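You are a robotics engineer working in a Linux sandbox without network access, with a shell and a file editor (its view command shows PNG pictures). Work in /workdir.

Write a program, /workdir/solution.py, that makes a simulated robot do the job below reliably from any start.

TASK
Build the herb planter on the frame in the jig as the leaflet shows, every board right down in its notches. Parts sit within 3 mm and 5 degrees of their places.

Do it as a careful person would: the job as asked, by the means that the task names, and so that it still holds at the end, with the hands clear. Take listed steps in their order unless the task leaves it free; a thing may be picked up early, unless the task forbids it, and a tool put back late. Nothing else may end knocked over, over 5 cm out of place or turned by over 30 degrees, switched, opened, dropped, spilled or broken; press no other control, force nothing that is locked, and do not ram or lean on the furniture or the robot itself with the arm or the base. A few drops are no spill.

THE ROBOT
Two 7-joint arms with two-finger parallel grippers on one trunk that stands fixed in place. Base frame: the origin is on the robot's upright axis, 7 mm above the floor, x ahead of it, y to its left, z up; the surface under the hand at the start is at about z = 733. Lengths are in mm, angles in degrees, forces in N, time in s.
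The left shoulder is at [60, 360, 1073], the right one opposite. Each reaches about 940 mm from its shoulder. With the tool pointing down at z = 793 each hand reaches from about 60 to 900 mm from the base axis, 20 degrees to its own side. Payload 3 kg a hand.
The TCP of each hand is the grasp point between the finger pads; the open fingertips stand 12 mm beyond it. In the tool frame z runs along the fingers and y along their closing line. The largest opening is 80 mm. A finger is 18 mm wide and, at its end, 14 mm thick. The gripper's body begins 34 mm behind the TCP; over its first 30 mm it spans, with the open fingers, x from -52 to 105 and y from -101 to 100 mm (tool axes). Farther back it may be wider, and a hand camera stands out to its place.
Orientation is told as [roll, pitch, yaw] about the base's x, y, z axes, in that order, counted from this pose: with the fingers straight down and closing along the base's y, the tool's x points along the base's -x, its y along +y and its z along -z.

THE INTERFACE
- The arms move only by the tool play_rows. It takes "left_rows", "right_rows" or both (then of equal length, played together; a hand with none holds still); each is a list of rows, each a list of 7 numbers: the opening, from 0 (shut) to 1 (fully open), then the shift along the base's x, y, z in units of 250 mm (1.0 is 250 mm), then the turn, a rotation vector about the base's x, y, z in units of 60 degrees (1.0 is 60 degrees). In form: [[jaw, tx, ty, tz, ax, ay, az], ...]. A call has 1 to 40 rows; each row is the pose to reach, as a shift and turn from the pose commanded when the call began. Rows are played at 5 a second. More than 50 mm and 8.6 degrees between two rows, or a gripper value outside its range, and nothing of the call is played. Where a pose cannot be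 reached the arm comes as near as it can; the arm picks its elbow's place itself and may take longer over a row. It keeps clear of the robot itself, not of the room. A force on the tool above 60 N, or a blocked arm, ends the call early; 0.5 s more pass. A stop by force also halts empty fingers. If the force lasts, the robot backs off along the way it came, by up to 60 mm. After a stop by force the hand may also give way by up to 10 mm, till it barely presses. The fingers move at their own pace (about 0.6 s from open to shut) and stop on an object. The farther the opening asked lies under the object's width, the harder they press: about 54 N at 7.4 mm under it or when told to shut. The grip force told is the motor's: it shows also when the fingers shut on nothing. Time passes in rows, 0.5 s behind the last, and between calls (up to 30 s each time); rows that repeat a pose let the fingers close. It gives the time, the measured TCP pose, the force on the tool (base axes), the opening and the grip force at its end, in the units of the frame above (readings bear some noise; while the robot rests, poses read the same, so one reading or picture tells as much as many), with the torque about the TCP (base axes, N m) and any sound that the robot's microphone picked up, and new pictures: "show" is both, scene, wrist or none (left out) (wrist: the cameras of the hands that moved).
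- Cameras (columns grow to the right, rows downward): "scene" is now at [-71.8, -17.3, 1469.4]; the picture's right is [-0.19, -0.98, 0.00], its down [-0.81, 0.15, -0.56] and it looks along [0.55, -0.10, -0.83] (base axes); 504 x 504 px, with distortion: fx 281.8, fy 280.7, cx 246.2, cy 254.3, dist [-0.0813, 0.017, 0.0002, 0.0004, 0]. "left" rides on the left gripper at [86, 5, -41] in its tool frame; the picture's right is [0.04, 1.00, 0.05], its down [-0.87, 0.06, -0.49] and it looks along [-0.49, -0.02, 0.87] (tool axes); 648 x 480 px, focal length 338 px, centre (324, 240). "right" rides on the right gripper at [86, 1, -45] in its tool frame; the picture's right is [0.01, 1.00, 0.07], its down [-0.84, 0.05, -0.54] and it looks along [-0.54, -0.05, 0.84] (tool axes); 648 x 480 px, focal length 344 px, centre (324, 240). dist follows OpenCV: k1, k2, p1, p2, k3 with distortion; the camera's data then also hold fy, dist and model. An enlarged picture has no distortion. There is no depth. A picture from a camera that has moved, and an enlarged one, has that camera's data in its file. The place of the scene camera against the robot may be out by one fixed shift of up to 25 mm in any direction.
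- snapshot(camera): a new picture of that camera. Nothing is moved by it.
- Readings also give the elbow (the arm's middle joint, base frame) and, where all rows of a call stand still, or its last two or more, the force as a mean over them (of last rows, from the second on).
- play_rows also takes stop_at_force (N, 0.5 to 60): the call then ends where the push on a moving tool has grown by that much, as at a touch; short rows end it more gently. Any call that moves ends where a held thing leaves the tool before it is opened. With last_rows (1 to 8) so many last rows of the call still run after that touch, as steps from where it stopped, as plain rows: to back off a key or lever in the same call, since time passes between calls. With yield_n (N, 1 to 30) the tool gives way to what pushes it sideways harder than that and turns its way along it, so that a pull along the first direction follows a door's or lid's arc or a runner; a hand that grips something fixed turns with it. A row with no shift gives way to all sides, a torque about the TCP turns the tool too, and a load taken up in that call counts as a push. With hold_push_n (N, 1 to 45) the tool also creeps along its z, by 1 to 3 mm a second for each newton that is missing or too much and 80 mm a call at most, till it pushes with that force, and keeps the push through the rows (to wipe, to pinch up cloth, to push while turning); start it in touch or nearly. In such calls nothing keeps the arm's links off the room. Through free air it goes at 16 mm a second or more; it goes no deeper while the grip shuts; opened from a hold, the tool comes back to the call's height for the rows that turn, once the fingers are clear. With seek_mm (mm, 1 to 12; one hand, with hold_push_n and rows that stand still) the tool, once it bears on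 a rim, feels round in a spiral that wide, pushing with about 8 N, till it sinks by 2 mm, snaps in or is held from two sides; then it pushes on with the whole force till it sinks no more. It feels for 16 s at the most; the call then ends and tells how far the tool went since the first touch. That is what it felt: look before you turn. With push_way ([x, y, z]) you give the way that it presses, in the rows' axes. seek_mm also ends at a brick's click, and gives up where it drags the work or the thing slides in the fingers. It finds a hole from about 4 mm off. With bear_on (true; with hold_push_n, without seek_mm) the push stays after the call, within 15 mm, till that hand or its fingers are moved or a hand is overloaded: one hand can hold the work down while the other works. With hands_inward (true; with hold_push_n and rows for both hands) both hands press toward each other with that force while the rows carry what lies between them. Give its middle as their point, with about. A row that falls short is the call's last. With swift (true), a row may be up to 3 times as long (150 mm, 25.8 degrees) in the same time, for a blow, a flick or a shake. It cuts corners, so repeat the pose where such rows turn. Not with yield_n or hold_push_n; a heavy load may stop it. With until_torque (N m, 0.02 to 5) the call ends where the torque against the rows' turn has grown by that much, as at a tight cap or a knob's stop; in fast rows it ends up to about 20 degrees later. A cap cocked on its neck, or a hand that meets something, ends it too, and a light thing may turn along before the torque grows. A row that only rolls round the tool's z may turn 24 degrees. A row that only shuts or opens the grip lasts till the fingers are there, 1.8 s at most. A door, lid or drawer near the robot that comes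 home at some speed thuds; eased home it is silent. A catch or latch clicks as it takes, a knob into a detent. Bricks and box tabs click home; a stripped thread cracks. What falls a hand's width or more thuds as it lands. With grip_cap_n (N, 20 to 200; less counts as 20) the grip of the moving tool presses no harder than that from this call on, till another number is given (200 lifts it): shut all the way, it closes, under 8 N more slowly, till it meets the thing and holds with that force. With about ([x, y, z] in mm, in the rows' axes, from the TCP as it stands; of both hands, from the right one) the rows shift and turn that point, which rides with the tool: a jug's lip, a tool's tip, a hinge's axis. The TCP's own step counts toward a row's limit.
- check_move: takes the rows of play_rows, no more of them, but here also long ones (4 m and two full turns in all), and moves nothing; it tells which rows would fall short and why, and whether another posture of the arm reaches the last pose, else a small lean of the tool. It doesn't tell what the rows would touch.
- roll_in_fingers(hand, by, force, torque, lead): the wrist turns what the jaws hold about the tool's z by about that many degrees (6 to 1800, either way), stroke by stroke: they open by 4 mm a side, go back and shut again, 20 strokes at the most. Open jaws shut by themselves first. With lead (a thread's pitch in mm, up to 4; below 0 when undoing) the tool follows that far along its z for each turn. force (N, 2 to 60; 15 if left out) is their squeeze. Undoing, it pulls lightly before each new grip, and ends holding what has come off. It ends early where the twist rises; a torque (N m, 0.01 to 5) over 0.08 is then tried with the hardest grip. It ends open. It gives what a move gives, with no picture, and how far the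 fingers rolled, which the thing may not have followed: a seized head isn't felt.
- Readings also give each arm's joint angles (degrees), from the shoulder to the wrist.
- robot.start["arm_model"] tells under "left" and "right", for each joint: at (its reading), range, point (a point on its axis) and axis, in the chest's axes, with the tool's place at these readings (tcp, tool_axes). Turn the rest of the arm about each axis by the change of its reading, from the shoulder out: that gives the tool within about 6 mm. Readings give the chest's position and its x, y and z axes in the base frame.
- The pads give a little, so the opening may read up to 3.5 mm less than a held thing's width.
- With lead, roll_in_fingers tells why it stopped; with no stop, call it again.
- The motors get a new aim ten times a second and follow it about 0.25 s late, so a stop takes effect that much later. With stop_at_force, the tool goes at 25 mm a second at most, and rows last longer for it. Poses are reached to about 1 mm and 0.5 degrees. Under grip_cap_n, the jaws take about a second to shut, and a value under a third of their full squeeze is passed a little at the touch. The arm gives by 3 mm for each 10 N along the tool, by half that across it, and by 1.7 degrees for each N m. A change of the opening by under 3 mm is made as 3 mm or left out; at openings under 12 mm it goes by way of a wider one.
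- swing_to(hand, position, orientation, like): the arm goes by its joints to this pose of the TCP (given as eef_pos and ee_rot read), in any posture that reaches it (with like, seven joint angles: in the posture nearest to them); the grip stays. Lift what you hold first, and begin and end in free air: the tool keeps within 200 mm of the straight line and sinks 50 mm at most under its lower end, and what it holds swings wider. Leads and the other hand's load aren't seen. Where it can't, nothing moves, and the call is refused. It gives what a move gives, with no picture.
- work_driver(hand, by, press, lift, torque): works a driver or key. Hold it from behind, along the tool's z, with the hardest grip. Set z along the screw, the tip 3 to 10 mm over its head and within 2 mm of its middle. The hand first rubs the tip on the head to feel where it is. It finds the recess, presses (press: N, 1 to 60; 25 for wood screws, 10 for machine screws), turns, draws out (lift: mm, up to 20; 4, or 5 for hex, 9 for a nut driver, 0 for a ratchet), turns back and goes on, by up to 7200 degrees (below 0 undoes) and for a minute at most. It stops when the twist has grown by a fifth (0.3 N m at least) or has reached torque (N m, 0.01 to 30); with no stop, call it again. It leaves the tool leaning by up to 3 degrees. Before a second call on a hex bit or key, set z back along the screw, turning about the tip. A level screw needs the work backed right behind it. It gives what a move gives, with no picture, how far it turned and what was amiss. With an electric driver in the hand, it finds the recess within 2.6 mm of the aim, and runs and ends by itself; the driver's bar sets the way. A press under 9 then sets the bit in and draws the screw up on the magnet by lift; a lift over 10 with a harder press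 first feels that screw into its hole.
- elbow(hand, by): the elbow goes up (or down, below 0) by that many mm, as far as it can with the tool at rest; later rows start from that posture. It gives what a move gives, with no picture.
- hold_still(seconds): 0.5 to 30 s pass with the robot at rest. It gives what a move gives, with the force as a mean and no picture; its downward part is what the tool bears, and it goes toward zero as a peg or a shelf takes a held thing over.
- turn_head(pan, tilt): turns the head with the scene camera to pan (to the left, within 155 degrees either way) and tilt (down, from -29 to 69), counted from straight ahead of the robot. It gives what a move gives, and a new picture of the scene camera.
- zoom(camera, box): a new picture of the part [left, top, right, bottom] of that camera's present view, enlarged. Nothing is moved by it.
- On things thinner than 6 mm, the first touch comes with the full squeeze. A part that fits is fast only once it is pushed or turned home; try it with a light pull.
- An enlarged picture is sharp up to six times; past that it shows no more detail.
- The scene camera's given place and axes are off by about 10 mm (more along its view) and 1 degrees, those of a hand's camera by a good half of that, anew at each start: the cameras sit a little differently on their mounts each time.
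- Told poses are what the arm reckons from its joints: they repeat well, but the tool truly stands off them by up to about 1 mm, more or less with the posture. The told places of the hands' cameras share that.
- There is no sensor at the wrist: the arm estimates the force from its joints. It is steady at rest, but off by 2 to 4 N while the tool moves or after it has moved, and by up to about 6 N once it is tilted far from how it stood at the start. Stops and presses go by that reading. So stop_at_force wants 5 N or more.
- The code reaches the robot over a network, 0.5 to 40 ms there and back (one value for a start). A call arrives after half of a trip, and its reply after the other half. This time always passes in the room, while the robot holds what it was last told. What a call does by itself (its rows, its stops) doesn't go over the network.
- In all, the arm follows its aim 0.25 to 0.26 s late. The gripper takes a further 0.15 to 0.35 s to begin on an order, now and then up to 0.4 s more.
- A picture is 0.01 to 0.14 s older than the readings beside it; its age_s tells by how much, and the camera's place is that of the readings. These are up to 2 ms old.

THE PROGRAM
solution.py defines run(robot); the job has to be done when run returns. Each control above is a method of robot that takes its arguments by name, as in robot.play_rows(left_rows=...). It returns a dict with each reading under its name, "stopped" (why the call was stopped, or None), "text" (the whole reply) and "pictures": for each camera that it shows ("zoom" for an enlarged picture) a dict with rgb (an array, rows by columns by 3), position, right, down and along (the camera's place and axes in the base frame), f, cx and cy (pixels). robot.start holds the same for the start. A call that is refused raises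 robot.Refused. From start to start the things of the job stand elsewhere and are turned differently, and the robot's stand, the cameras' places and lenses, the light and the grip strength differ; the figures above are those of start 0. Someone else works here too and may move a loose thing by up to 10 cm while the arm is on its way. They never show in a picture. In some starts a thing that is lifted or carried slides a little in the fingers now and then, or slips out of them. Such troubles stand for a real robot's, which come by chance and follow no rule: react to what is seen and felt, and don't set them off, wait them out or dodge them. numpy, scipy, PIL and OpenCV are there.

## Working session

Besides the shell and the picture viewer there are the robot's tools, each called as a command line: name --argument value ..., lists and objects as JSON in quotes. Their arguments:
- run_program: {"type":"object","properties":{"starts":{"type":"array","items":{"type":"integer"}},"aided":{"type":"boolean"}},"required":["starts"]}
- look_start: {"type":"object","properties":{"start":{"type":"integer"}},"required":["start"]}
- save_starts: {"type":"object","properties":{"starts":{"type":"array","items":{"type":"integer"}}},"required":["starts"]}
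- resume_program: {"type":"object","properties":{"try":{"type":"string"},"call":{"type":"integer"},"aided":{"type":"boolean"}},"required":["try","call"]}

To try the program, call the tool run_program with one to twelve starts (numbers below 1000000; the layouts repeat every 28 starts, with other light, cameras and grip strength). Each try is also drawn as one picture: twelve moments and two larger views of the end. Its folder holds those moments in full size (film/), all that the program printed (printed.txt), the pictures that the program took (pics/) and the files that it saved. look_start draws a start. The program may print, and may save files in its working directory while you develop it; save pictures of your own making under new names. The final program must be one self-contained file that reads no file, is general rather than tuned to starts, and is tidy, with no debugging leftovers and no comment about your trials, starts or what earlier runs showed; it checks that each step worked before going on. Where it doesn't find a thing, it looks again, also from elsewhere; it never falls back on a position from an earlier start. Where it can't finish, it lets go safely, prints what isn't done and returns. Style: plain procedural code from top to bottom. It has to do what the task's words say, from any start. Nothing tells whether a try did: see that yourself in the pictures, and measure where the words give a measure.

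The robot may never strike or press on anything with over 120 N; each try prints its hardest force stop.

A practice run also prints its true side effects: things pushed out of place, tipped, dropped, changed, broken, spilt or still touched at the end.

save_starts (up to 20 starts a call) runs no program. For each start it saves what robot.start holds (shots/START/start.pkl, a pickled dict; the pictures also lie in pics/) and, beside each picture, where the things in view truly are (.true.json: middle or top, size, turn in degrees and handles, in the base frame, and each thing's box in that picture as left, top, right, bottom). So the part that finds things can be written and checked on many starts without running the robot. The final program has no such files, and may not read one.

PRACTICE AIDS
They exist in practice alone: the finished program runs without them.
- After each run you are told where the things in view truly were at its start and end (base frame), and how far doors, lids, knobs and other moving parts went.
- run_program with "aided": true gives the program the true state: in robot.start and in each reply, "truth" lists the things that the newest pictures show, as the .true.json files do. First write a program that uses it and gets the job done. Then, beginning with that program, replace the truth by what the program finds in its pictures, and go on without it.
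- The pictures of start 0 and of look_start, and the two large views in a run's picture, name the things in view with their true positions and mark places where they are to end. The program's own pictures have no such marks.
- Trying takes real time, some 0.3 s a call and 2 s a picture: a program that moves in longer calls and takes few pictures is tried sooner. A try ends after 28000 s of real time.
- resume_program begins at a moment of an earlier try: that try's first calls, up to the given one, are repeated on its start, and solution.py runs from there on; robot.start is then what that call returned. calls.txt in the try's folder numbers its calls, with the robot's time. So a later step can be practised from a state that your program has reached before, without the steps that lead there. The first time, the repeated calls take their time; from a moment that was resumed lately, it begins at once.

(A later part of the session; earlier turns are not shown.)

run_program --starts '[48,49,50,51,52,53,54,55,77,78,203,210]'

```text
start 48: the program ran to its end; ended at 803 s after 535 calls; force stops 0; side effects: none; picture: runs/035_start48/film.png
truly, at the start (base frame, mm): floor slat middle [808.0, -430.0, 756.0], turned -150.0 degrees; floor slat middle [789.0, -302.0, 756.0], turned -95.0 degrees; floor slat middle [767.0, -520.0, 756.0], turned 151.0 degrees; long notched board middle [789.0, 55.0, 768.0], turned -6.0 degrees; long notched board middle [725.0, 112.0, 768.0], turned -12.0 degrees; short notched board middle [659.0, -268.0, 768.0], turned -7.0 degrees; short notched board middle [647.0, -317.0, 768.0], turned 2.0 degrees; long notched board middle [538.0, 10.0, 768.0], turned -92.0 degrees; long notched board middle [605.0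, 273.0, 768.0], turned -1.0 degrees; short notched board middle [617.0, -357.0, 768.0], turned -2.0 degrees; short notched board middle [637.0, -410.0, 755.0], turned 168.0 degrees; long notched board middle [785.0, 312.0, 768.0], turned 168.0 degrees; long notched board middle [755.0, 426.0, 768.0], turned 8.0 degrees; short notched board middle [531.0, -464.0, 755.0], turned -12.0 degrees; short notched board middle [504.0, -600.0, 755.0], turned 128.0 degrees; dowelled strip middle [674.0, 206.0, 765.0], turned 14.0 degrees
truly, at the end (base frame, mm): floor slat middle [693.0, -28.0, 778.0], turned 174.0 degrees; floor slat middle [679.0, -155.0, 778.0], turned 174.0 degrees; floor slat middle [686.0, -92.0, 778.0], turned 174.0 degrees; long notched board middle [628.0, -87.0, 864.0], turned 84.0 degrees; long notched board middle [628.0, -87.0, 778.0], turned -96.0 degrees; short notched board middle [676.0, -193.0, 800.0], turned -6.0 degrees; short notched board middle [697.0, 8.0, 800.0], turned 174.0 degrees; long notched board middle [745.0, -98.0, 778.0], turned -96.0 degrees; long notched board middle [745.0, -99.0, 821.0], turned 84.0 degrees; short notched board middle [676.0, -193.0, 842.0], turned -6.0 degrees; short notched board middle [697.0, 8.0, 842.0], turned 174.0 degrees; long notched board middle [628.0, -87.0, 821.0], turned 84.0 degrees; long notched board middle [745.0, -99.0, 864.0], turned 84.0 degrees; short notched board middle [676.0, -193.0, 885.0], turned 174.0 degrees; short notched board middle [697.0, 8.0, 885.0], turned 174.0 degrees; dowelled strip middle [629.0, -86.0, 903.0], turned -96.0 degrees
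The planter is built.

start 49: the program ran to its end; ended at 811 s after 534 calls; force stops 0; side effects: none; picture: runs/035_start49/film.png
truly, at the start (base frame, mm): floor slat middle [936.0, -395.0, 757.0], turned -101.0 degrees; floor slat middle [810.0, -332.0, 757.0], turned 35.0 degrees; floor slat middle [568.0, -548.0, 757.0], turned -85.0 degrees; long notched board middle [684.0, 134.0, 770.0], turned -2.0 degrees; long notched board middle [500.0, -421.0, 770.0], turned 178.0 degrees; short notched board middle [616.0, -228.0, 770.0], turned -3.0 degrees; short notched board middle [640.0, -282.0, 756.0], turned -3.0 degrees; long notched board middle [467.0, 163.0, 770.0], turned -95.0 degrees; long notched board middle [703.0, 253.0, 770.0], turned -4.0 degrees; short notched board middle [590.0, -379.0, 770.0], turned 165.0 degrees; short notched board middle [674.0, 217.0, 770.0], turned 176.0 degrees; long notched board middle [610.0, -340.0, 770.0], turned -10.0 degrees; long notched board middle [698.0, 448.0, 770.0], turned 161.0 degrees; short notched board middle [685.0, 176.0, 770.0], turned 174.0 degrees; short notched board middle [715.0, -492.0, 756.0], turned 16.0 degrees; dowelled strip middle [407.0, -110.0, 767.0], turned -110.0 degrees
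truly, at the end (base frame, mm): floor slat middle [675.0, -54.0, 779.0], turned 174.0 degrees; floor slat middle [681.0, 9.0, 779.0], turned -6.0 degrees; floor slat middle [669.0, -115.0, 779.0], turned 174.0 degrees; long notched board middle [733.0, -60.0, 780.0], turned -96.0 degrees; long notched board middle [733.0, -60.0, 863.0], turned -96.0 degrees; short notched board middle [665.0, -153.0, 800.0], turned -6.0 degrees; short notched board middle [666.0, -152.0, 884.0], turned -6.0 degrees; long notched board middle [732.0, -59.0, 821.0], turned -96.0 degrees; long notched board middle [618.0, -48.0, 821.0], turned -96.0 degrees; short notched board middle [686.0, 46.0, 842.0], turned -6.0 degrees; short notched board middle [665.0, -153.0, 842.0], turned -6.0 degrees; long notched board middle [618.0, -48.0, 780.0], turned 84.0 degrees; long notched board middle [618.0, -48.0, 863.0], turned 84.0 degrees; short notched board middle [685.0, 45.0, 800.0], turned 174.0 degrees; short notched board middle [686.0, 46.0, 884.0], turned -6.0 degrees; dowelled strip middle [733.0, -59.0, 902.0], turned -96.0 degrees
The planter is built.

start 50: the program ran to its end; ended at 752 s after 513 calls; force stops 0; side effects: none; picture: runs/035_start50/film.png
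truly, at the start (base frame, mm): floor slat middle [908.0, -567.0, 738.0], turned -87.0 degrees; floor slat middle [798.0, -420.0, 738.0], turned -75.0 degrees; floor slat middle [704.0, -674.0, 738.0], turned 129.0 degrees; long notched board middle [617.0, -393.0, 750.0], turned 177.0 degrees; long notched board middle [486.0, -232.0, 750.0], turned 71.0 degrees; short notched board middle [636.0, -340.0, 750.0], turned 5.0 degrees; short notched board middle [622.0, -519.0, 750.0], turned 174.0 degrees; long notched board middle [399.0, -177.0, 750.0], turned 104.0 degrees; long notched board middle [712.0, 127.0, 750.0], turned -2.0 degrees; short notched board middle [589.0, -463.0, 737.0], turned 169.0 degrees; short notched board middle [639.0, -5.0, 750.0], turned -10.0 degrees; long notched board middle [698.0, 179.0, 737.0], turned 173.0 degrees; long notched board middle [785.0, 276.0, 737.0], turned 12.0 degrees; short notched board middle [572.0, -557.0, 750.0], turned 3.0 degrees; short notched board middle [463.0, -610.0, 737.0], turned -12.0 degrees; dowelled strip middle [788.0, 89.0, 747.0], turned -179.0 degrees
truly, at the end (base frame, mm): long notched board middle [614.0, -176.0, 759.0], turned -96.0 degrees; long notched board middle [722.0, -189.0, 759.0], turned 84.0 degrees; short notched board middle [658.0, -276.0, 779.0], turned -7.0 degrees; short notched board middle [658.0, -276.0, 818.0], turned 173.0 degrees; long notched board middle [722.0, -189.0, 799.0], turned 84.0 degrees; long notched board middle [615.0, -177.0, 799.0], turned -96.0 degrees; short notched board middle [679.0, -90.0, 818.0], turned 173.0 degrees; short notched board middle [678.0, -90.0, 779.0], turned -7.0 degrees; long notched board middle [722.0, -189.0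, 838.0], turned -97.0 degrees; long notched board middle [614.0, -177.0, 838.0], turned 83.0 degrees; short notched board middle [657.0, -276.0, 858.0], turned -6.0 degrees; short notched board middle [679.0, -91.0, 858.0], turned -6.0 degrees; dowelled strip middle [614.0, -177.0, 875.0], turned 83.0 degrees; dowelled strip middle [722.0, -190.0, 875.0], turned 83.0 degrees; dark cap rail middle [722.0, -189.0, 885.0], turned 83.0 degrees; dark cap rail middle [614.0, -177.0, 885.0], turned 83.0 degrees
The planter is built.

start 51: the program ran to its end; ended at 734 s after 510 calls; force stops 0; side effects: none; picture: runs/035_start51/film.png
truly, at the start (base frame, mm): floor slat middle [779.0, -392.0, 742.0], turned 1.0 degrees; floor slat middle [908.0, -529.0, 742.0], turned -169.0 degrees; floor slat middle [801.0, -603.0, 742.0], turned -133.0 degrees; long notched board middle [681.0, -9.0, 753.0], turned -10.0 degrees; long notched board middle [669.0, 48.0, 753.0], turned -3.0 degrees; short notched board middle [587.0, -333.0, 741.0], turned -3.0 degrees; short notched board middle [424.0, -46.0, 753.0], turned -141.0 degrees; long notched board middle [581.0, -479.0, 753.0], turned -7.0 degrees; long notched board middle [692.0, 129.0, 753.0], turned -4.0 degrees; short notched board middle [368.0, -317.0, 753.0], turned -92.0 degrees; short notched board middle [594.0, -510.0, 753.0], turned -7.0 degrees; long notched board middle [697.0, 197.0, 753.0], turned 10.0 degrees; long notched board middle [649.0, 333.0, 741.0], turned 1.0 degrees; short notched board middle [589.0, -556.0, 753.0], turned -2.0 degrees; short notched board middle [439.0, -592.0, 741.0], turned -103.0 degrees; dowelled strip middle [598.0, -387.0, 751.0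], turned -9.0 degrees
truly, at the end (base frame, mm): long notched board middle [724.0, -190.0, 762.0], turned 85.0 degrees; long notched board middle [617.0, -181.0, 762.0], turned 85.0 degrees; short notched board middle [680.0, -93.0, 782.0], turned 175.0 degrees; short notched board middle [663.0, -278.0, 782.0], turned 175.0 degrees; long notched board middle [725.0, -191.0, 840.0], turned 85.0 degrees; long notched board middle [725.0, -190.0, 801.0], turned -95.0 degrees; short notched board middle [663.0, -278.0, 821.0], turned 175.0 degrees; short notched board middle [663.0, -278.0, 860.0], turned -5.0 degrees; long notched board middle [618.0, -180.0, 801.0], turned -95.0 degrees; long notched board middle [618.0, -180.0, 840.0], turned 85.0 degrees; short notched board middle [680.0, -93.0, 821.0], turned -5.0 degrees; short notched board middle [680.0, -93.0, 860.0], turned -5.0 degrees; dowelled strip middle [725.0, -190.0, 877.0], turned 85.0 degrees; dowelled strip middle [618.0, -180.0, 877.0], turned -95.0 degrees; dark cap rail middle [617.0, -180.0, 887.0], turned -95.0 degrees; dark cap rail middle [725.0, -190.0, 887.0], turned -95.0 degrees
The planter is built.

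start 52: the program ran to its end; ended at 749 s after 518 calls; force stops 0; side effects: none; picture: runs/035_start52/film.png
truly, at the start (base frame, mm): floor slat middle [732.0, -665.0, 743.0], turned 33.0 degrees; floor slat middle [786.0, -433.0, 743.0], turned 137.0 degrees; floor slat middle [878.0, -544.0, 743.0], turned -78.0 degrees; long notched board middle [711.0, -4.0, 755.0], turned 7.0 degrees; long notched board middle [465.0, -418.0, 755.0], turned -87.0 degrees; short notched board middle [615.0, -371.0, 755.0], turned -4.0 degrees; short notched board middle [610.0, -425.0, 755.0], turned 1.0 degrees; long notched board middle [622.0, -461.0, 755.0], turned 0.0 degrees; long notched board middle [683.0, -531.0, 755.0], turned 11.0 degrees; short notched board middle [680.0, 99.0, 755.0], turned 5.0 degrees; short notched board middle [643.0, 32.0, 755.0], turned 176.0 degrees; long notched board middle [662.0, 137.0, 755.0], turned -178.0 degrees; long notched board middle [741.0, 338.0, 742.0], turned 16.0 degrees; short notched board middle [373.0, -141.0, 755.0], turned -82.0 degrees; short notched board middle [516.0, -672.0, 742.0], turned 156.0 degrees; dowelled strip middle [641.0, 188.0, 752.0], turned -179.0 degrees
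truly, at the end (base frame, mm): floor slat middle [670.0, -197.0, 764.0], turned 0.0 degrees; long notched board middle [722.0, -197.0, 764.0], turned -90.0 degrees; long notched board middle [722.0, -197.0, 802.0], turned 90.0 degrees; short notched board middle [670.0, -288.0, 783.0], turned 0.0 degrees; short notched board middle [669.0, -106.0, 783.0], turned 0.0 degrees; long notched board middle [617.0, -197.0, 764.0], turned 90.0 degrees; long notched board middle [617.0, -197.0, 802.0], turned 90.0 degrees; short notched board middle [670.0, -288.0, 859.0], turned 179.0 degrees; short notched board middle [670.0, -288.0, 821.0], turned -180.0 degrees; long notched board middle [722.0, -197.0, 840.0], turned 90.0 degrees; long notched board middle [617.0, -197.0, 840.0], turned 90.0 degrees; short notched board middle [670.0, -107.0, 821.0], turned -180.0 degrees; short notched board middle [670.0, -106.0, 859.0], turned 180.0 degrees; dowelled strip middle [618.0, -196.0, 876.0], turned 90.0 degrees; dowelled strip middle [723.0, -197.0, 876.0], turned -90.0 degrees; dark cap rail middle [723.0, -197.0, 885.0], turned -90.0 degrees
The planter is built.

start 53: the program ran to its end; ended at 920 s after 615 calls; force stops 0; side effects: none; picture: runs/035_start53/film.png
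truly, at the start (base frame, mm): floor slat middle [840.0, -391.0, 757.0], turned -105.0 degrees; floor slat middle [933.0, -475.0, 757.0], turned 62.0 degrees; floor slat middle [919.0, -313.0, 757.0], turned -81.0 degrees; long notched board middle [749.0, 64.0, 768.0], turned -5.0 degrees; long notched board middle [725.0, 216.0, 768.0], turned -8.0 degrees; short notched board middle [680.0, -285.0, 768.0], turned 5.0 degrees; short notched board middle [684.0, -358.0, 768.0], turned -6.0 degrees; long notched board middle [708.0, 158.0, 768.0], turned 8.0 degrees; long notched board middle [433.0, 90.0, 768.0], turned -159.0 degrees; short notched board middle [506.0, -356.0, 756.0], turned 38.0 degrees; short notched board middle [711.0, -404.0, 768.0], turned -6.0 degrees; long notched board middle [733.0, 281.0, 768.0], turned -14.0 degrees; long notched board middle [687.0, 414.0, 756.0], turned -1.0 degrees; short notched board middle [716.0, 109.0, 768.0], turned -6.0 degrees; short notched board middle [665.0, -630.0, 756.0], turned -126.0 degrees; dowelled strip middle [449.0, -178.0, 766.0], turned -87.0 degrees
truly, at the end (base frame, mm): floor slat middle [715.0, -173.0, 777.0], turned 0.0 degrees; floor slat middle [715.0, -116.0, 777.0], turned 0.0 degrees; long notched board middle [766.0, -117.0, 777.0], turned -90.0 degrees; long notched board middle [665.0, -117.0, 814.0], turned -90.0 degrees; short notched board middle [716.0, -205.0, 795.0], turned 0.0 degrees; short notched board middle [716.0, -204.0, 832.0], turned 0.0 degrees; long notched board middle [664.0, -117.0, 777.0], turned -90.0 degrees; long notched board middle [766.0, -116.0, 814.0], turned -90.0 degrees; short notched board middle [716.0, -205.0, 869.0], turned -180.0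 degrees; short notched board middle [715.0, -29.0, 832.0], turned -180.0 degrees; long notched board middle [766.0, -116.0, 851.0], turned 90.0 degrees; long notched board middle [664.0, -117.0, 851.0], turned 90.0 degrees; short notched board middle [715.0, -28.0, 795.0], turned -180.0 degrees; short notched board middle [715.0, -28.0, 869.0], turned 1.0 degrees; dowelled strip middle [766.0, -116.0, 885.0], turned -90.0 degrees; dowelled strip middle [664.0, -117.0, 885.0], turned -90.0 degrees
Looking again: things are not where they were
The planter is built.

start 54: the program ran to its end; ended at 804 s after 555 calls; force stops 0; side effects: none; picture: runs/035_start54/film.png
truly, at the start (base frame, mm): floor slat middle [809.0, -369.0, 744.0], turned 19.0 degrees; floor slat middle [689.0, -707.0, 744.0], turned -70.0 degrees; floor slat middle [807.0, -590.0, 744.0], turned -134.0 degrees; long notched board middle [747.0, -10.0, 743.0], turned -173.0 degrees; long notched board middle [635.0, 48.0, 755.0], turned 4.0 degrees; short notched board middle [627.0, -444.0, 755.0], turned -180.0 degrees; short notched board middle [640.0, -408.0, 755.0], turned 5.0 degrees; long notched board middle [677.0, 92.0, 755.0], turned 2.0 degrees; long notched board middle [639.0, 132.0, 755.0], turned 10.0 degrees; short notched board middle [465.0, -424.0, 755.0], turned -102.0 degrees; short notched board middle [632.0, -520.0, 743.0], turned 1.0 degrees; long notched board middle [642.0, 186.0, 743.0], turned 4.0 degrees; long notched board middle [771.0, 298.0, 743.0], turned 11.0 degrees; short notched board middle [404.0, -133.0, 755.0], turned -122.0 degrees; short notched board middle [567.0, -663.0, 743.0], turned -35.0 degrees; dowelled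 strip middle [634.0, -582.0, 752.0], turned -11.0 degrees
truly, at the end (base frame, mm): floor slat middle [664.0, -248.0, 764.0], turned 3.0 degrees; floor slat middle [661.0, -191.0, 764.0], turned -177.0 degrees; long notched board middle [714.0, -187.0, 802.0], turned 93.0 degrees; long notched board middle [714.0, -187.0, 764.0], turned 93.0 degrees; short notched board middle [656.0, -99.0, 783.0], turned -177.0 degrees; short notched board middle [666.0, -281.0, 783.0], turned 3.0 degrees; long notched board middle [608.0, -193.0, 764.0], turned -87.0 degrees; long notched board middle [609.0, -193.0, 802.0], turned -87.0 degrees; short notched board middle [657.0, -99.0, 822.0], turned -177.0 degrees; short notched board middle [666.0, -281.0, 860.0], turned -177.0 degrees; long notched board middle [714.0, -187.0, 841.0], turned 93.0 degrees; long notched board middle [609.0, -193.0, 841.0], turned 93.0 degrees; short notched board middle [666.0, -282.0, 822.0], turned -177.0 degrees; short notched board middle [656.0, -99.0, 860.0], turned 3.0 degrees; dowelled strip middle [608.0, -192.0, 877.0], turned 93.0 degrees; dowelled strip middle [714.0, -186.0, 877.0], turned -87.0 degrees
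The planter is built.

start 55: the program ran to its end; ended at 804 s after 528 calls; force stops 0; side effects: none; picture: runs/035_start55/film.png
truly, at the start (base frame, mm): floor slat middle [887.0, -413.0, 746.0], turned -83.0 degrees; floor slat middle [792.0, -634.0, 746.0], turned 89.0 degrees; floor slat middle [878.0, -273.0, 746.0], turned 168.0 degrees; long notched board middle [417.0, -63.0, 758.0], turned -10.0 degrees; long notched board middle [722.0, 118.0, 758.0], turned 3.0 degrees; short notched board middle [620.0, -297.0, 745.0], turned -3.0 degrees; short notched board middle [401.0, -177.0, 758.0], turned -136.0 degrees; long notched board middle [617.0, 147.0, 758.0], turned 8.0 degrees; long notched board middle [663.0, -547.0, 758.0], turned -1.0 degrees; short notched board middle [650.0, 76.0, 758.0], turned -3.0 degrees; short notched board middle [720.0, -469.0, 758.0], turned -19.0 degrees; long notched board middle [637.0, 262.0, 758.0], turned 5.0 degrees; long notched board middle [658.0, -413.0, 758.0], turned -12.0 degrees; short notched board middle [432.0, -393.0, 745.0], turned 73.0 degrees; short notched board middle [602.0, 195.0, 758.0], turned 10.0 degrees; dowelled strip middle [565.0, 393.0, 756.0], turned 161.0 degrees
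truly, at the end (base frame, mm): long notched board middle [619.0, -119.0, 768.0], turned 94.0 degrees; long notched board middle [734.0, -112.0, 768.0], turned -87.0 degrees; short notched board middle [684.0, -215.0, 832.0], turned -177.0 degrees; short notched board middle [671.0, -16.0, 789.0], turned 4.0 degrees; long notched board middle [735.0, -112.0, 810.0], turned -86.0 degrees; long notched board middle [735.0, -112.0, 853.0], turned 94.0 degrees; short notched board middle [683.0, -216.0, 789.0], turned -176.0 degrees; short notched board middle [683.0, -215.0, 874.0], turned 4.0 degrees; long notched board middle [620.0, -119.0, 853.0], turned -86.0 degrees; long notched board middle [620.0, -119.0, 810.0], turned 94.0 degrees; short notched board middle [671.0, -15.0, 874.0], turned 4.0 degrees; short notched board middle [672.0, -16.0, 832.0], turned -177.0 degrees; dowelled strip middle [620.0, -119.0, 892.0], turned 93.0 degrees; dowelled strip middle [735.0, -111.0, 892.0], turned 94.0 degrees; dark cap rail middle [619.0, -118.0, 903.0], turned 93.0 degrees; dark cap rail middle [735.0, -111.0, 903.0], turned 94.0 degrees
The planter is built.

start 77: the program ran to its end; ended at 803 s after 537 calls; force stops 0; side effects: none; picture: runs/035_start77/film.png
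truly, at the start (base frame, mm): floor slat middle [936.0, -395.0, 757.0], turned -101.0 degrees; floor slat middle [810.0, -332.0, 757.0], turned 35.0 degrees; floor slat middle [568.0, -548.0, 757.0], turned -85.0 degrees; long notched board middle [684.0, 134.0, 770.0], turned -2.0 degrees; long notched board middle [500.0, -421.0, 770.0], turned 178.0 degrees; short notched board middle [616.0, -228.0, 770.0], turned -3.0 degrees; short notched board middle [640.0, -282.0, 756.0], turned -3.0 degrees; long notched board middle [467.0, 163.0, 770.0], turned -95.0 degrees; long notched board middle [703.0, 253.0, 770.0], turned -4.0 degrees; short notched board middle [590.0, -379.0, 770.0], turned 165.0 degrees; short notched board middle [674.0, 217.0, 770.0], turned 176.0 degrees; long notched board middle [610.0, -340.0, 770.0], turned -10.0 degrees; long notched board middle [698.0, 448.0, 770.0], turned 161.0 degrees; short notched board middle [685.0, 176.0, 770.0], turned 174.0 degrees; short notched board middle [715.0, -492.0, 756.0], turned 16.0 degrees; dowelled strip middle [407.0, -110.0, 767.0], turned -110.0 degrees
truly, at the end (base frame, mm): floor slat middle [674.0, -54.0, 779.0], turned 174.0 degrees; floor slat middle [681.0, 9.0, 779.0], turned -6.0 degrees; floor slat middle [668.0, -115.0, 779.0], turned 174.0 degrees; long notched board middle [732.0, -60.0, 780.0], turned -96.0 degrees; long notched board middle [732.0, -60.0, 863.0], turned -96.0 degrees; short notched board middle [665.0, -153.0, 801.0], turned -6.0 degrees; short notched board middle [664.0, -153.0, 884.0], turned -6.0 degrees; long notched board middle [732.0, -59.0, 822.0], turned -96.0 degrees; long notched board middle [617.0, -48.0, 822.0], turned -96.0 degrees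; short notched board middle [685.0, 45.0, 842.0], turned -6.0 degrees; short notched board middle [664.0, -153.0, 842.0], turned -6.0 degrees; long notched board middle [617.0, -48.0, 780.0], turned 84.0 degrees; long notched board middle [617.0, -48.0, 863.0], turned 84.0 degrees; short notched board middle [685.0, 46.0, 801.0], turned 174.0 degrees; short notched board middle [685.0, 45.0, 884.0], turned -6.0 degrees; dowelled strip middle [732.0, -59.0, 903.0], turned -96.0 degrees
The planter is built.

start 78: the program ran to its end; ended at 754 s after 520 calls; force stops 0; side effects: none; picture: runs/035_start78/film.png
truly, at the start (base frame, mm): floor slat middle [908.0, -567.0, 738.0], turned -87.0 degrees; floor slat middle [798.0, -420.0, 738.0], turned -75.0 degrees; floor slat middle [704.0, -674.0, 738.0], turned 129.0 degrees; long notched board middle [617.0, -393.0, 750.0], turned 177.0 degrees; long notched board middle [486.0, -232.0, 750.0], turned 71.0 degrees; short notched board middle [636.0, -340.0, 750.0], turned 5.0 degrees; short notched board middle [622.0, -519.0, 750.0], turned 174.0 degrees; long notched board middle [399.0, -177.0, 750.0], turned 104.0 degrees; long notched board middle [712.0, 127.0, 750.0], turned -2.0 degrees; short notched board middle [589.0, -463.0, 737.0], turned 169.0 degrees; short notched board middle [639.0, -5.0, 750.0], turned -10.0 degrees; long notched board middle [698.0, 179.0, 737.0], turned 173.0 degrees; long notched board middle [785.0, 276.0, 737.0], turned 12.0 degrees; short notched board middle [572.0, -557.0, 750.0], turned 3.0 degrees; short notched board middle [463.0, -610.0, 737.0], turned -12.0 degrees; dowelled strip middle [788.0, 89.0, 747.0], turned -179.0 degrees
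truly, at the end (base frame, mm): long notched board middle [614.0, -176.0, 759.0], turned -97.0 degrees; long notched board middle [722.0, -189.0, 759.0], turned 83.0 degrees; short notched board middle [657.0, -275.0, 779.0], turned -6.0 degrees; short notched board middle [657.0, -275.0, 818.0], turned 174.0 degrees; long notched board middle [722.0, -188.0, 798.0], turned 83.0 degrees; long notched board middle [614.0, -176.0, 798.0], turned -97.0 degrees; short notched board middle [679.0, -90.0, 818.0], turned 174.0 degrees; short notched board middle [678.0, -89.0, 779.0], turned -6.0 degrees; long notched board middle [722.0, -188.0, 838.0], turned -96.0 degrees; long notched board middle [614.0, -176.0, 838.0], turned 84.0 degrees; short notched board middle [657.0, -275.0, 857.0], turned -7.0 degrees; short notched board middle [678.0, -89.0, 857.0], turned -7.0 degrees; dowelled strip middle [614.0, -176.0, 875.0], turned 83.0 degrees; dowelled strip middle [721.0, -188.0, 875.0], turned 84.0 degrees; dark cap rail middle [614.0, -177.0, 885.0], turned 83.0 degrees; dark cap rail middle [721.0, -187.0, 885.0], turned -96.0 degrees
The planter is built.

start 203: the program ran to its end; ended at 840 s after 571 calls; force stops 0; side effects: none; picture: runs/035_start203/film.png
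truly, at the start (base frame, mm): floor slat middle [778.0, -545.0, 757.0], turned 145.0 degrees; floor slat middle [856.0, -695.0, 757.0], turned 3.0 degrees; floor slat middle [680.0, -678.0, 757.0], turned -6.0 degrees; long notched board middle [774.0, -196.0, 769.0], turned -15.0 degrees; long notched board middle [770.0, 35.0, 769.0], turned 159.0 degrees; short notched board middle [617.0, -489.0, 769.0], turned -10.0 degrees; short notched board middle [525.0, -510.0, 769.0], turned -24.0 degrees; long notched board middle [814.0, -76.0, 756.0], turned 164.0 degrees; long notched board middle [502.0, -316.0, 769.0], turned 65.0 degrees; short notched board middle [500.0, -538.0, 769.0], turned -25.0 degrees; short notched board middle [730.0, -126.0, 769.0], turned 166.0 degrees; long notched board middle [551.0, -601.0, 769.0], turned -7.0 degrees; long notched board middle [827.0, 124.0, 756.0], turned 159.0 degrees; short notched board middle [526.0, -676.0, 756.0], turned -14.0 degrees; short notched board middle [706.0, -791.0, 756.0], turned 134.0 degrees; dowelled strip middle [501.0, -41.0, 766.0], turned -71.0 degrees
truly, at the end (base frame, mm): long notched board middle [620.0, -310.0, 779.0], turned 76.0 degrees; long notched board middle [620.0, -311.0, 819.0], turned 75.0 degrees; short notched board middle [650.0, -418.0, 799.0], turned -15.0 degrees; short notched board middle [649.0, -418.0, 839.0], turned -14.0 degrees; long notched board middle [728.0, -339.0, 860.0], turned 75.0 degrees; long notched board middle [728.0, -339.0, 779.0], turned 75.0 degrees; short notched board middle [698.0, -232.0, 839.0], turned -14.0 degrees; short notched board middle [698.0, -231.0, 799.0], turned 165.0 degrees; long notched board middle [728.0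, -338.0, 819.0], turned 75.0 degrees; long notched board middle [620.0, -311.0, 860.0], turned -105.0 degrees; short notched board middle [650.0, -418.0, 880.0], turned 165.0 degrees; short notched board middle [698.0, -232.0, 880.0], turned 165.0 degrees; dowelled strip middle [727.0, -338.0, 897.0], turned -105.0 degrees; dowelled strip middle [620.0, -310.0, 897.0], turned -105.0 degrees; dark cap rail middle [727.0, -338.0, 908.0], turned 75.0 degrees; dark cap rail middle [620.0, -310.0, 908.0], turned 75.0 degrees
The planter is built.

start 210: the program ran to its end; ended at 977 s after 682 calls; force stops 0; side effects: none; picture: runs/035_start210/film.png
truly, at the start (base frame, mm): floor slat middle [914.0, -444.0, 742.0], turned 139.0 degrees; floor slat middle [795.0, -500.0, 742.0], turned -17.0 degrees; floor slat middle [758.0, -404.0, 742.0], turned -81.0 degrees; long notched board middle [503.0, -82.0, 753.0], turned 5.0 degrees; long notched board middle [611.0, -458.0, 753.0], turned 6.0 degrees; short notched board middle [626.0, -9.0, 753.0], turned 171.0 degrees; short notched board middle [620.0, 56.0, 753.0], turned 10.0 degrees; long notched board middle [418.0, -519.0, 753.0], turned 126.0 degrees; long notched board middle [655.0, 102.0, 753.0], turned 0.0 degrees; short notched board middle [609.0, -498.0, 753.0], turned 0.0 degrees; short notched board middle [603.0, -541.0, 753.0], turned -5.0 degrees; long notched board middle [675.0, 156.0, 753.0], turned 3.0 degrees; long notched board middle [585.0, 244.0, 741.0], turned -21.0 degrees; short notched board middle [489.0, -254.0, 753.0], turned 73.0 degrees; short notched board middle [576.0, -756.0, 741.0], turned 101.0 degrees; dowelled strip middle [670.0,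 -609.0, 751.0], turned -3.0 degrees
truly, at the end (base frame, mm): floor slat middle [657.0, -281.0, 762.0], turned 0.0 degrees; floor slat middle [657.0, -223.0, 762.0], turned 0.0 degrees; long notched board middle [710.0, -223.0, 762.0], turned 90.0 degrees; long notched board middle [604.0, -223.0, 762.0], turned 90.0 degrees; short notched board middle [657.0, -131.0, 781.0], turned -180.0 degrees; short notched board middle [657.0, -132.0, 820.0], turned 0.0 degrees; long notched board middle [605.0, -223.0, 801.0], turned -90.0 degrees; long notched board middle [710.0, -222.0, 801.0], turned -90.0 degrees; short notched board middle [658.0, -314.0, 820.0], turned 0.0 degrees; short notched board middle [657.0, -314.0, 858.0], turned 0.0 degrees; long notched board middle [711.0, -223.0, 839.0], turned -90.0 degrees; long notched board middle [605.0, -224.0, 839.0], turned 90.0 degrees; short notched board middle [658.0, -314.0, 781.0], turned 0.0 degrees; short notched board middle [657.0, -132.0, 858.0], turned -180.0 degrees; dowelled strip middle [604.0, -223.0, 875.0], turned 90.0 degrees; dowelled strip middle [710.0, -223.0, 875.0], turned 90.0 degrees
Looking again: stopped in row 4 (right hand): the held thing left the tool; the commanded pose is now the measured one
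Looking again: stopped in row 6 (right hand): the held thing left the tool; the commanded pose is now the measured one
Looking again: stopped in row 4 (right hand): the held thing left the tool; the commanded pose is now the measured one
The planter is built.
```

```bash
cd /workdir && md5sum solution.py final_035.py && wc -l solution.py && cat /tmp/c.out | tail -5; ls runs | tail -15
```

```text
7a644e08962603eb498835b7b4574bc4  solution.py
7a644e08962603eb498835b7b4574bc4  final_035.py
1694 solution.py
034_start27
034_start3
034_start5
035_start203
035_start210
035_start48
035_start49
035_start50
035_start51
035_start52
035_start53
035_start54
035_start55
035_start77
035_start78
```

```bash
cd /workdir && ls -la /tmp/c.out; ps aux | grep -c sim.py; cat par.sh; ls runs/035_start210; cat runs/035_start210/printed.txt | tail -40; echo ----; cat runs/035_start53/printed.txt | tail -30
```

```text
-rw-r--r-- 1 agent agent 0 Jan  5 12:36 /tmp/c.out
3
# par.sh FROM TO OUT
export OMP_NUM_THREADS=1 OPENBLAS_NUM_THREADS=1
python sim.py $1:$2:2 > /tmp/s0.txt 2>&1 &
python sim.py $(($1+1)):$2:2 > /tmp/s1.txt 2>&1
wait; sort -n /tmp/s0.txt /tmp/s1.txt > $3; grep -c " ok " $3; grep -v " ok " $3
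calls.txt
film
film.png
pics
printed.txt
solution.py
Looking again: stopped in row 4 (right hand): the held thing left the tool; the commanded pose is now the measured one
Looking again: stopped in row 6 (right hand): the held thing left the tool; the commanded pose is now the measured one
Looking again: stopped in row 4 (right hand): the held thing left the tool; the commanded pose is now the measured one
The planter is built.
----
Looking again: things are not where they were
The planter is built.
```

View /workdir/runs/035_start210/film.png

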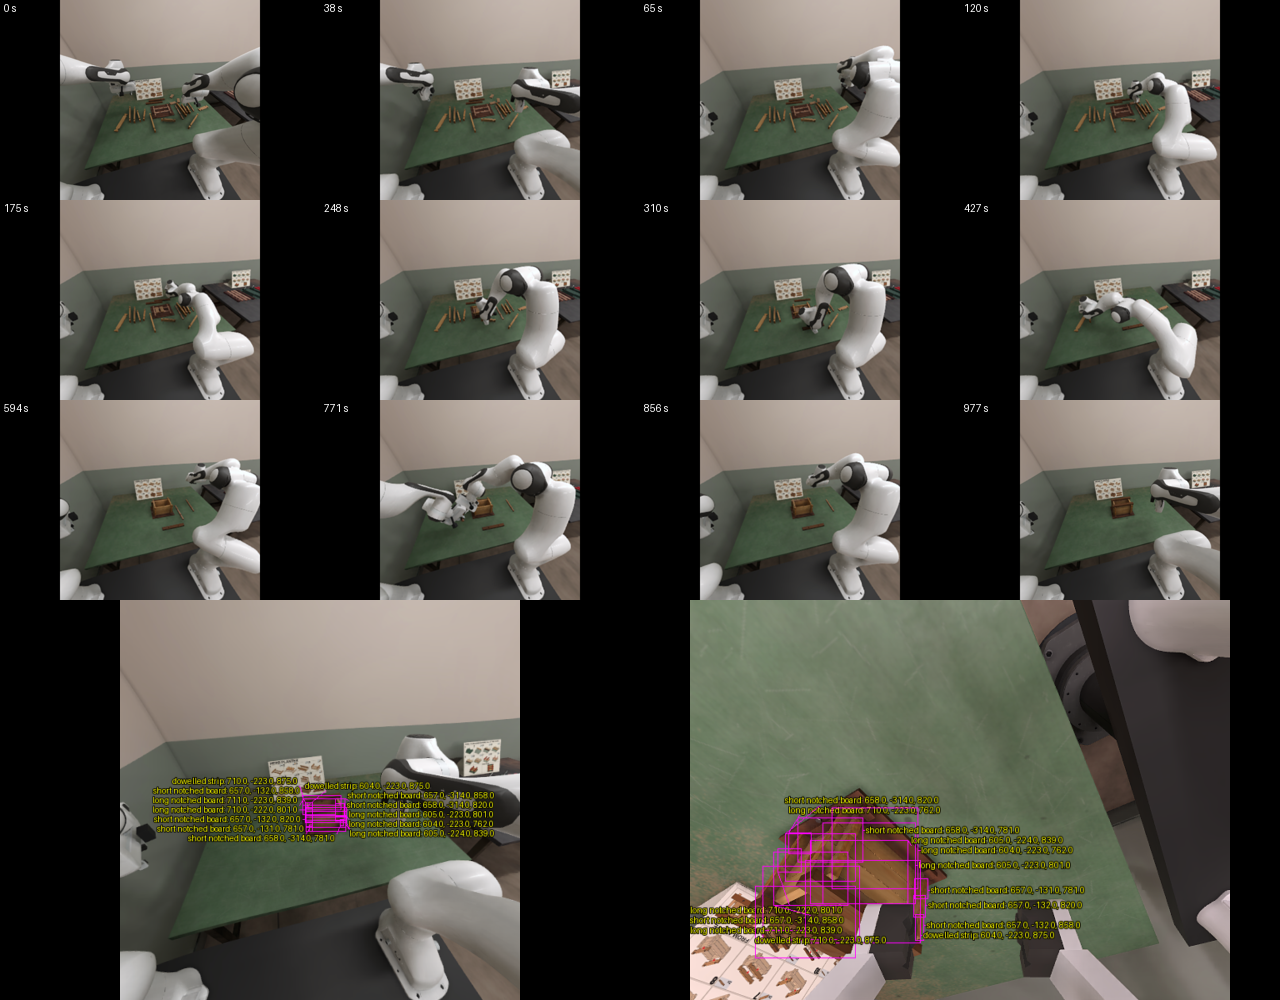

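```bash
cd /workdir && for s in 48 49 210; do ls runs/035_start$s/pics | grep png | tail -6; echo; done; ls runs/035_start48/film; cat /tmp/s0.txt /tmp/s1.txt | grep -c " ok "; cat /tmp/s0.txt /tmp/s1.txt | grep -v " ok "
```

```text
562_right.png
564_right.png
571_right.png
573_right.png
580_right.png
582_right.png

559_right.png
562_right.png
570_right.png
572_right.png
579_right.png
581_right.png

716_right.png
718_right.png
724_right.png
726_right.png
732_right.png
734_right.png

00_0s.png
01_26s.png
02_69s.png
03_119s.png
04_154s.png
05_195s.png
06_275s.png
07_342s.png
08_421s.png
09_522s.png
10_716s.png
11_803s.png
88
```

```bash
cd /workdir && python - <<'E'
import glob
from PIL import Image, ImageDraw
S=[48,49,50,51,52,53,54,55,77,78,203,210]
W,H=486,360
im=Image.new('RGB',(W*4,H*3))
for i,s in enumerate(S):
    f=sorted(glob.glob(f'runs/035_start{s}/pics/*.png'),key=lambda p:int(p.split('/')[-1].split('_')[0]))[-1]
    a=Image.open(f).convert('RGB').resize((W,H))
    ImageDraw.Draw(a).text((5,5),str(s),fill=(255,255,0))
    im.paste(a,((i%4)*W,(i//4)*H))
im.save('/tmp/ends035.png')
E
```

```text
(no output)
```

View /tmp/ends035.png

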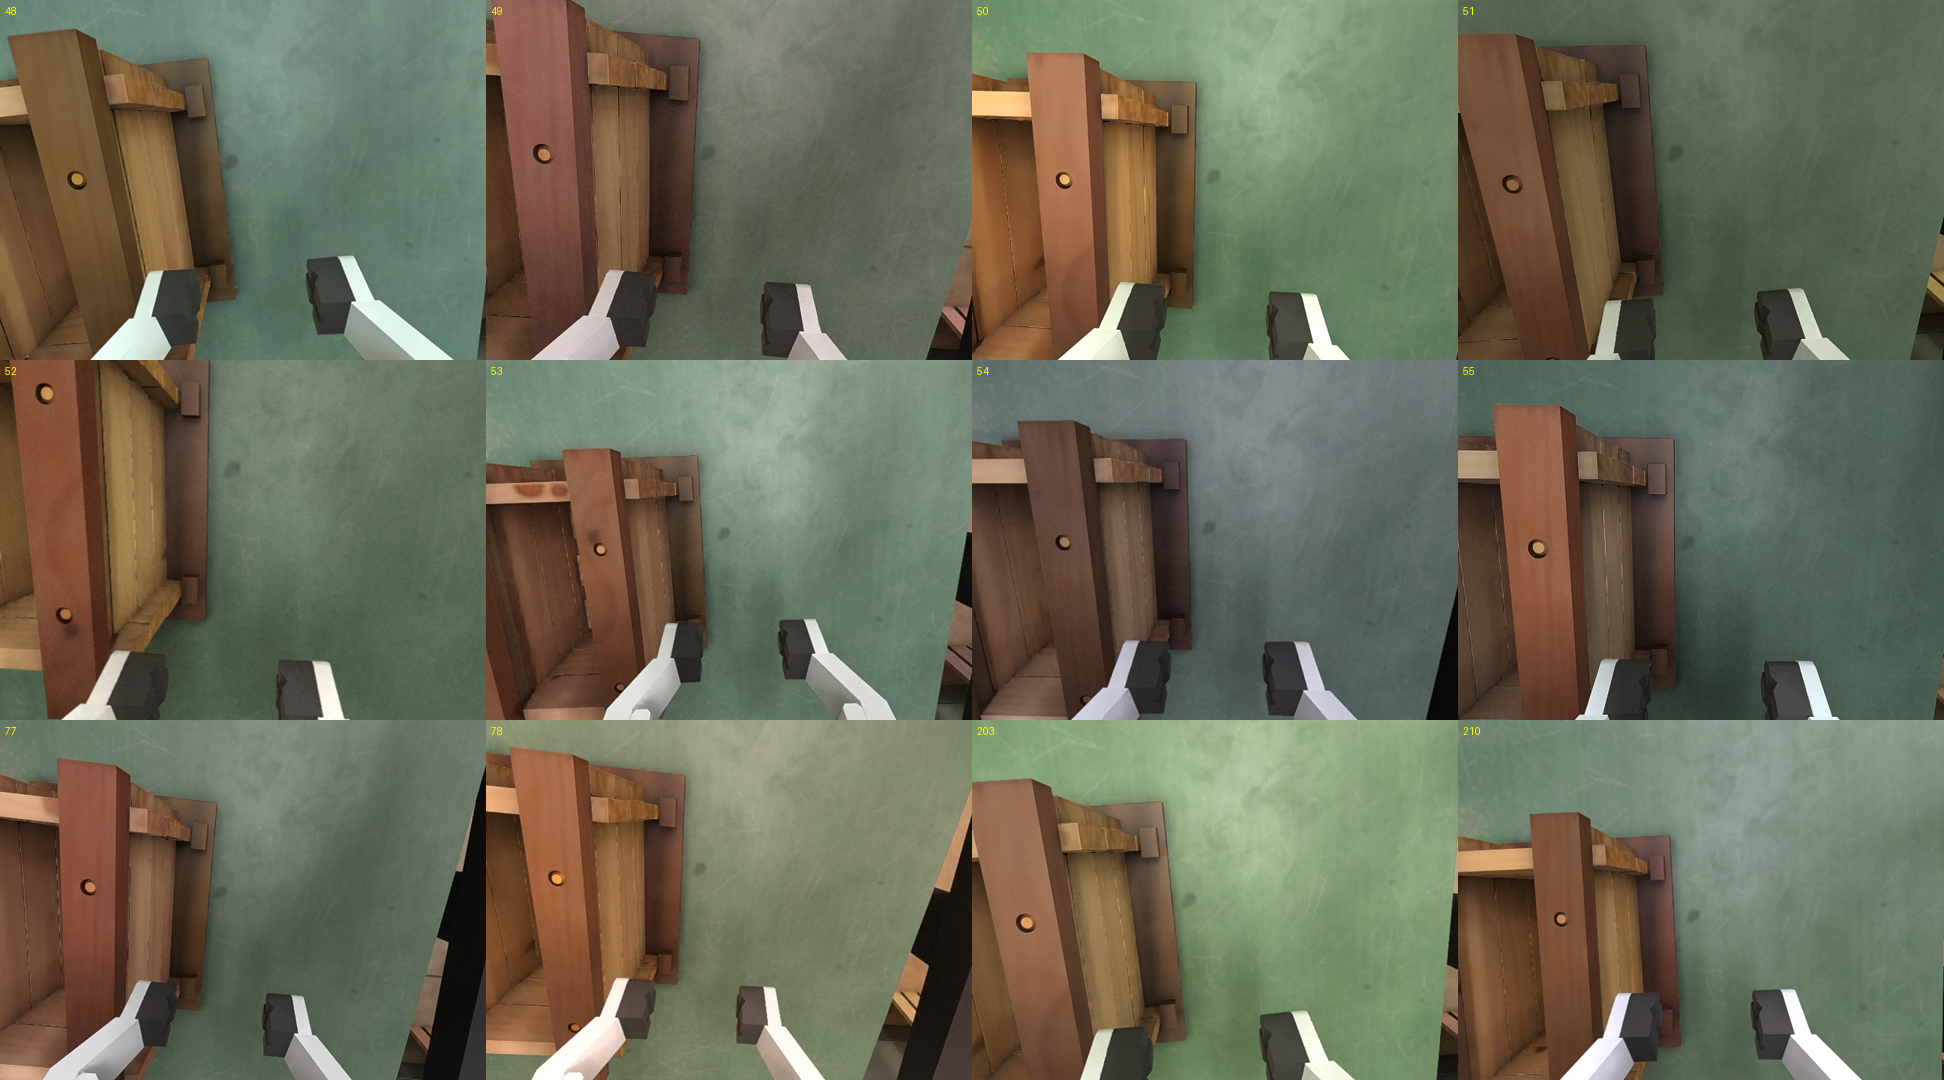

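```bash
cd /workdir && python - <<'E'
import glob
from PIL import Image, ImageDraw
S=[48,49,50,51,52,53,54,55,77,78,203,210]
W,H=486,360
im=Image.new('RGB',(W*4,H*3))
for i,s in enumerate(S):
    f=sorted(glob.glob(f'runs/035_start{s}/pics/*.png'),key=lambda p:int(p.split('/')[-1].split('_')[0]))[-2]
    a=Image.open(f).convert('RGB').resize((W,H))
    ImageDraw.Draw(a).text((5,5),str(s),fill=(255,255,0))
    im.paste(a,((i%4)*W,(i//4)*H))
im.save('/tmp/ends035b.png')
E
for s in 48 49 50 51 52 53 54 55 77 78 203 210; do echo "$s: $(tr '\n' '|' < runs/035_start$s/printed.txt | cut -c1-200)  thuds: $(grep -ci thud runs/035_start$s/calls.txt)"; done
cat /tmp/s0.txt /tmp/s1.txt | grep -c " ok "; cat /tmp/s0.txt /tmp/s1.txt | grep -v " ok "; md5sum solution.py runs/035_start48/solution.py; grep -nE "open\(|pickle|truth|imwrite|\.save\(" solution.py
```

```text
48: The planter is built.|  thuds: 0
49: The planter is built.|  thuds: 0
50: The planter is built.|  thuds: 0
51: The planter is built.|  thuds: 0
52: The planter is built.|  thuds: 0
53: Looking again: things are not where they were|The planter is built.|  thuds: 0
54: The planter is built.|  thuds: 0
55: The planter is built.|  thuds: 0
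77: The planter is built.|  thuds: 0
78: The planter is built.|  thuds: 0
203: The planter is built.|  thuds: 0
210: Looking again: stopped in row 4 (right hand): the held thing left the tool; the commanded pose is now the measured one|Looking again: stopped in row 6 (right hand): the held thing left the tool; the c  thuds: 0
118
7a644e08962603eb498835b7b4574bc4  solution.py
7a644e08962603eb498835b7b4574bc4  runs/035_start48/solution.py
```

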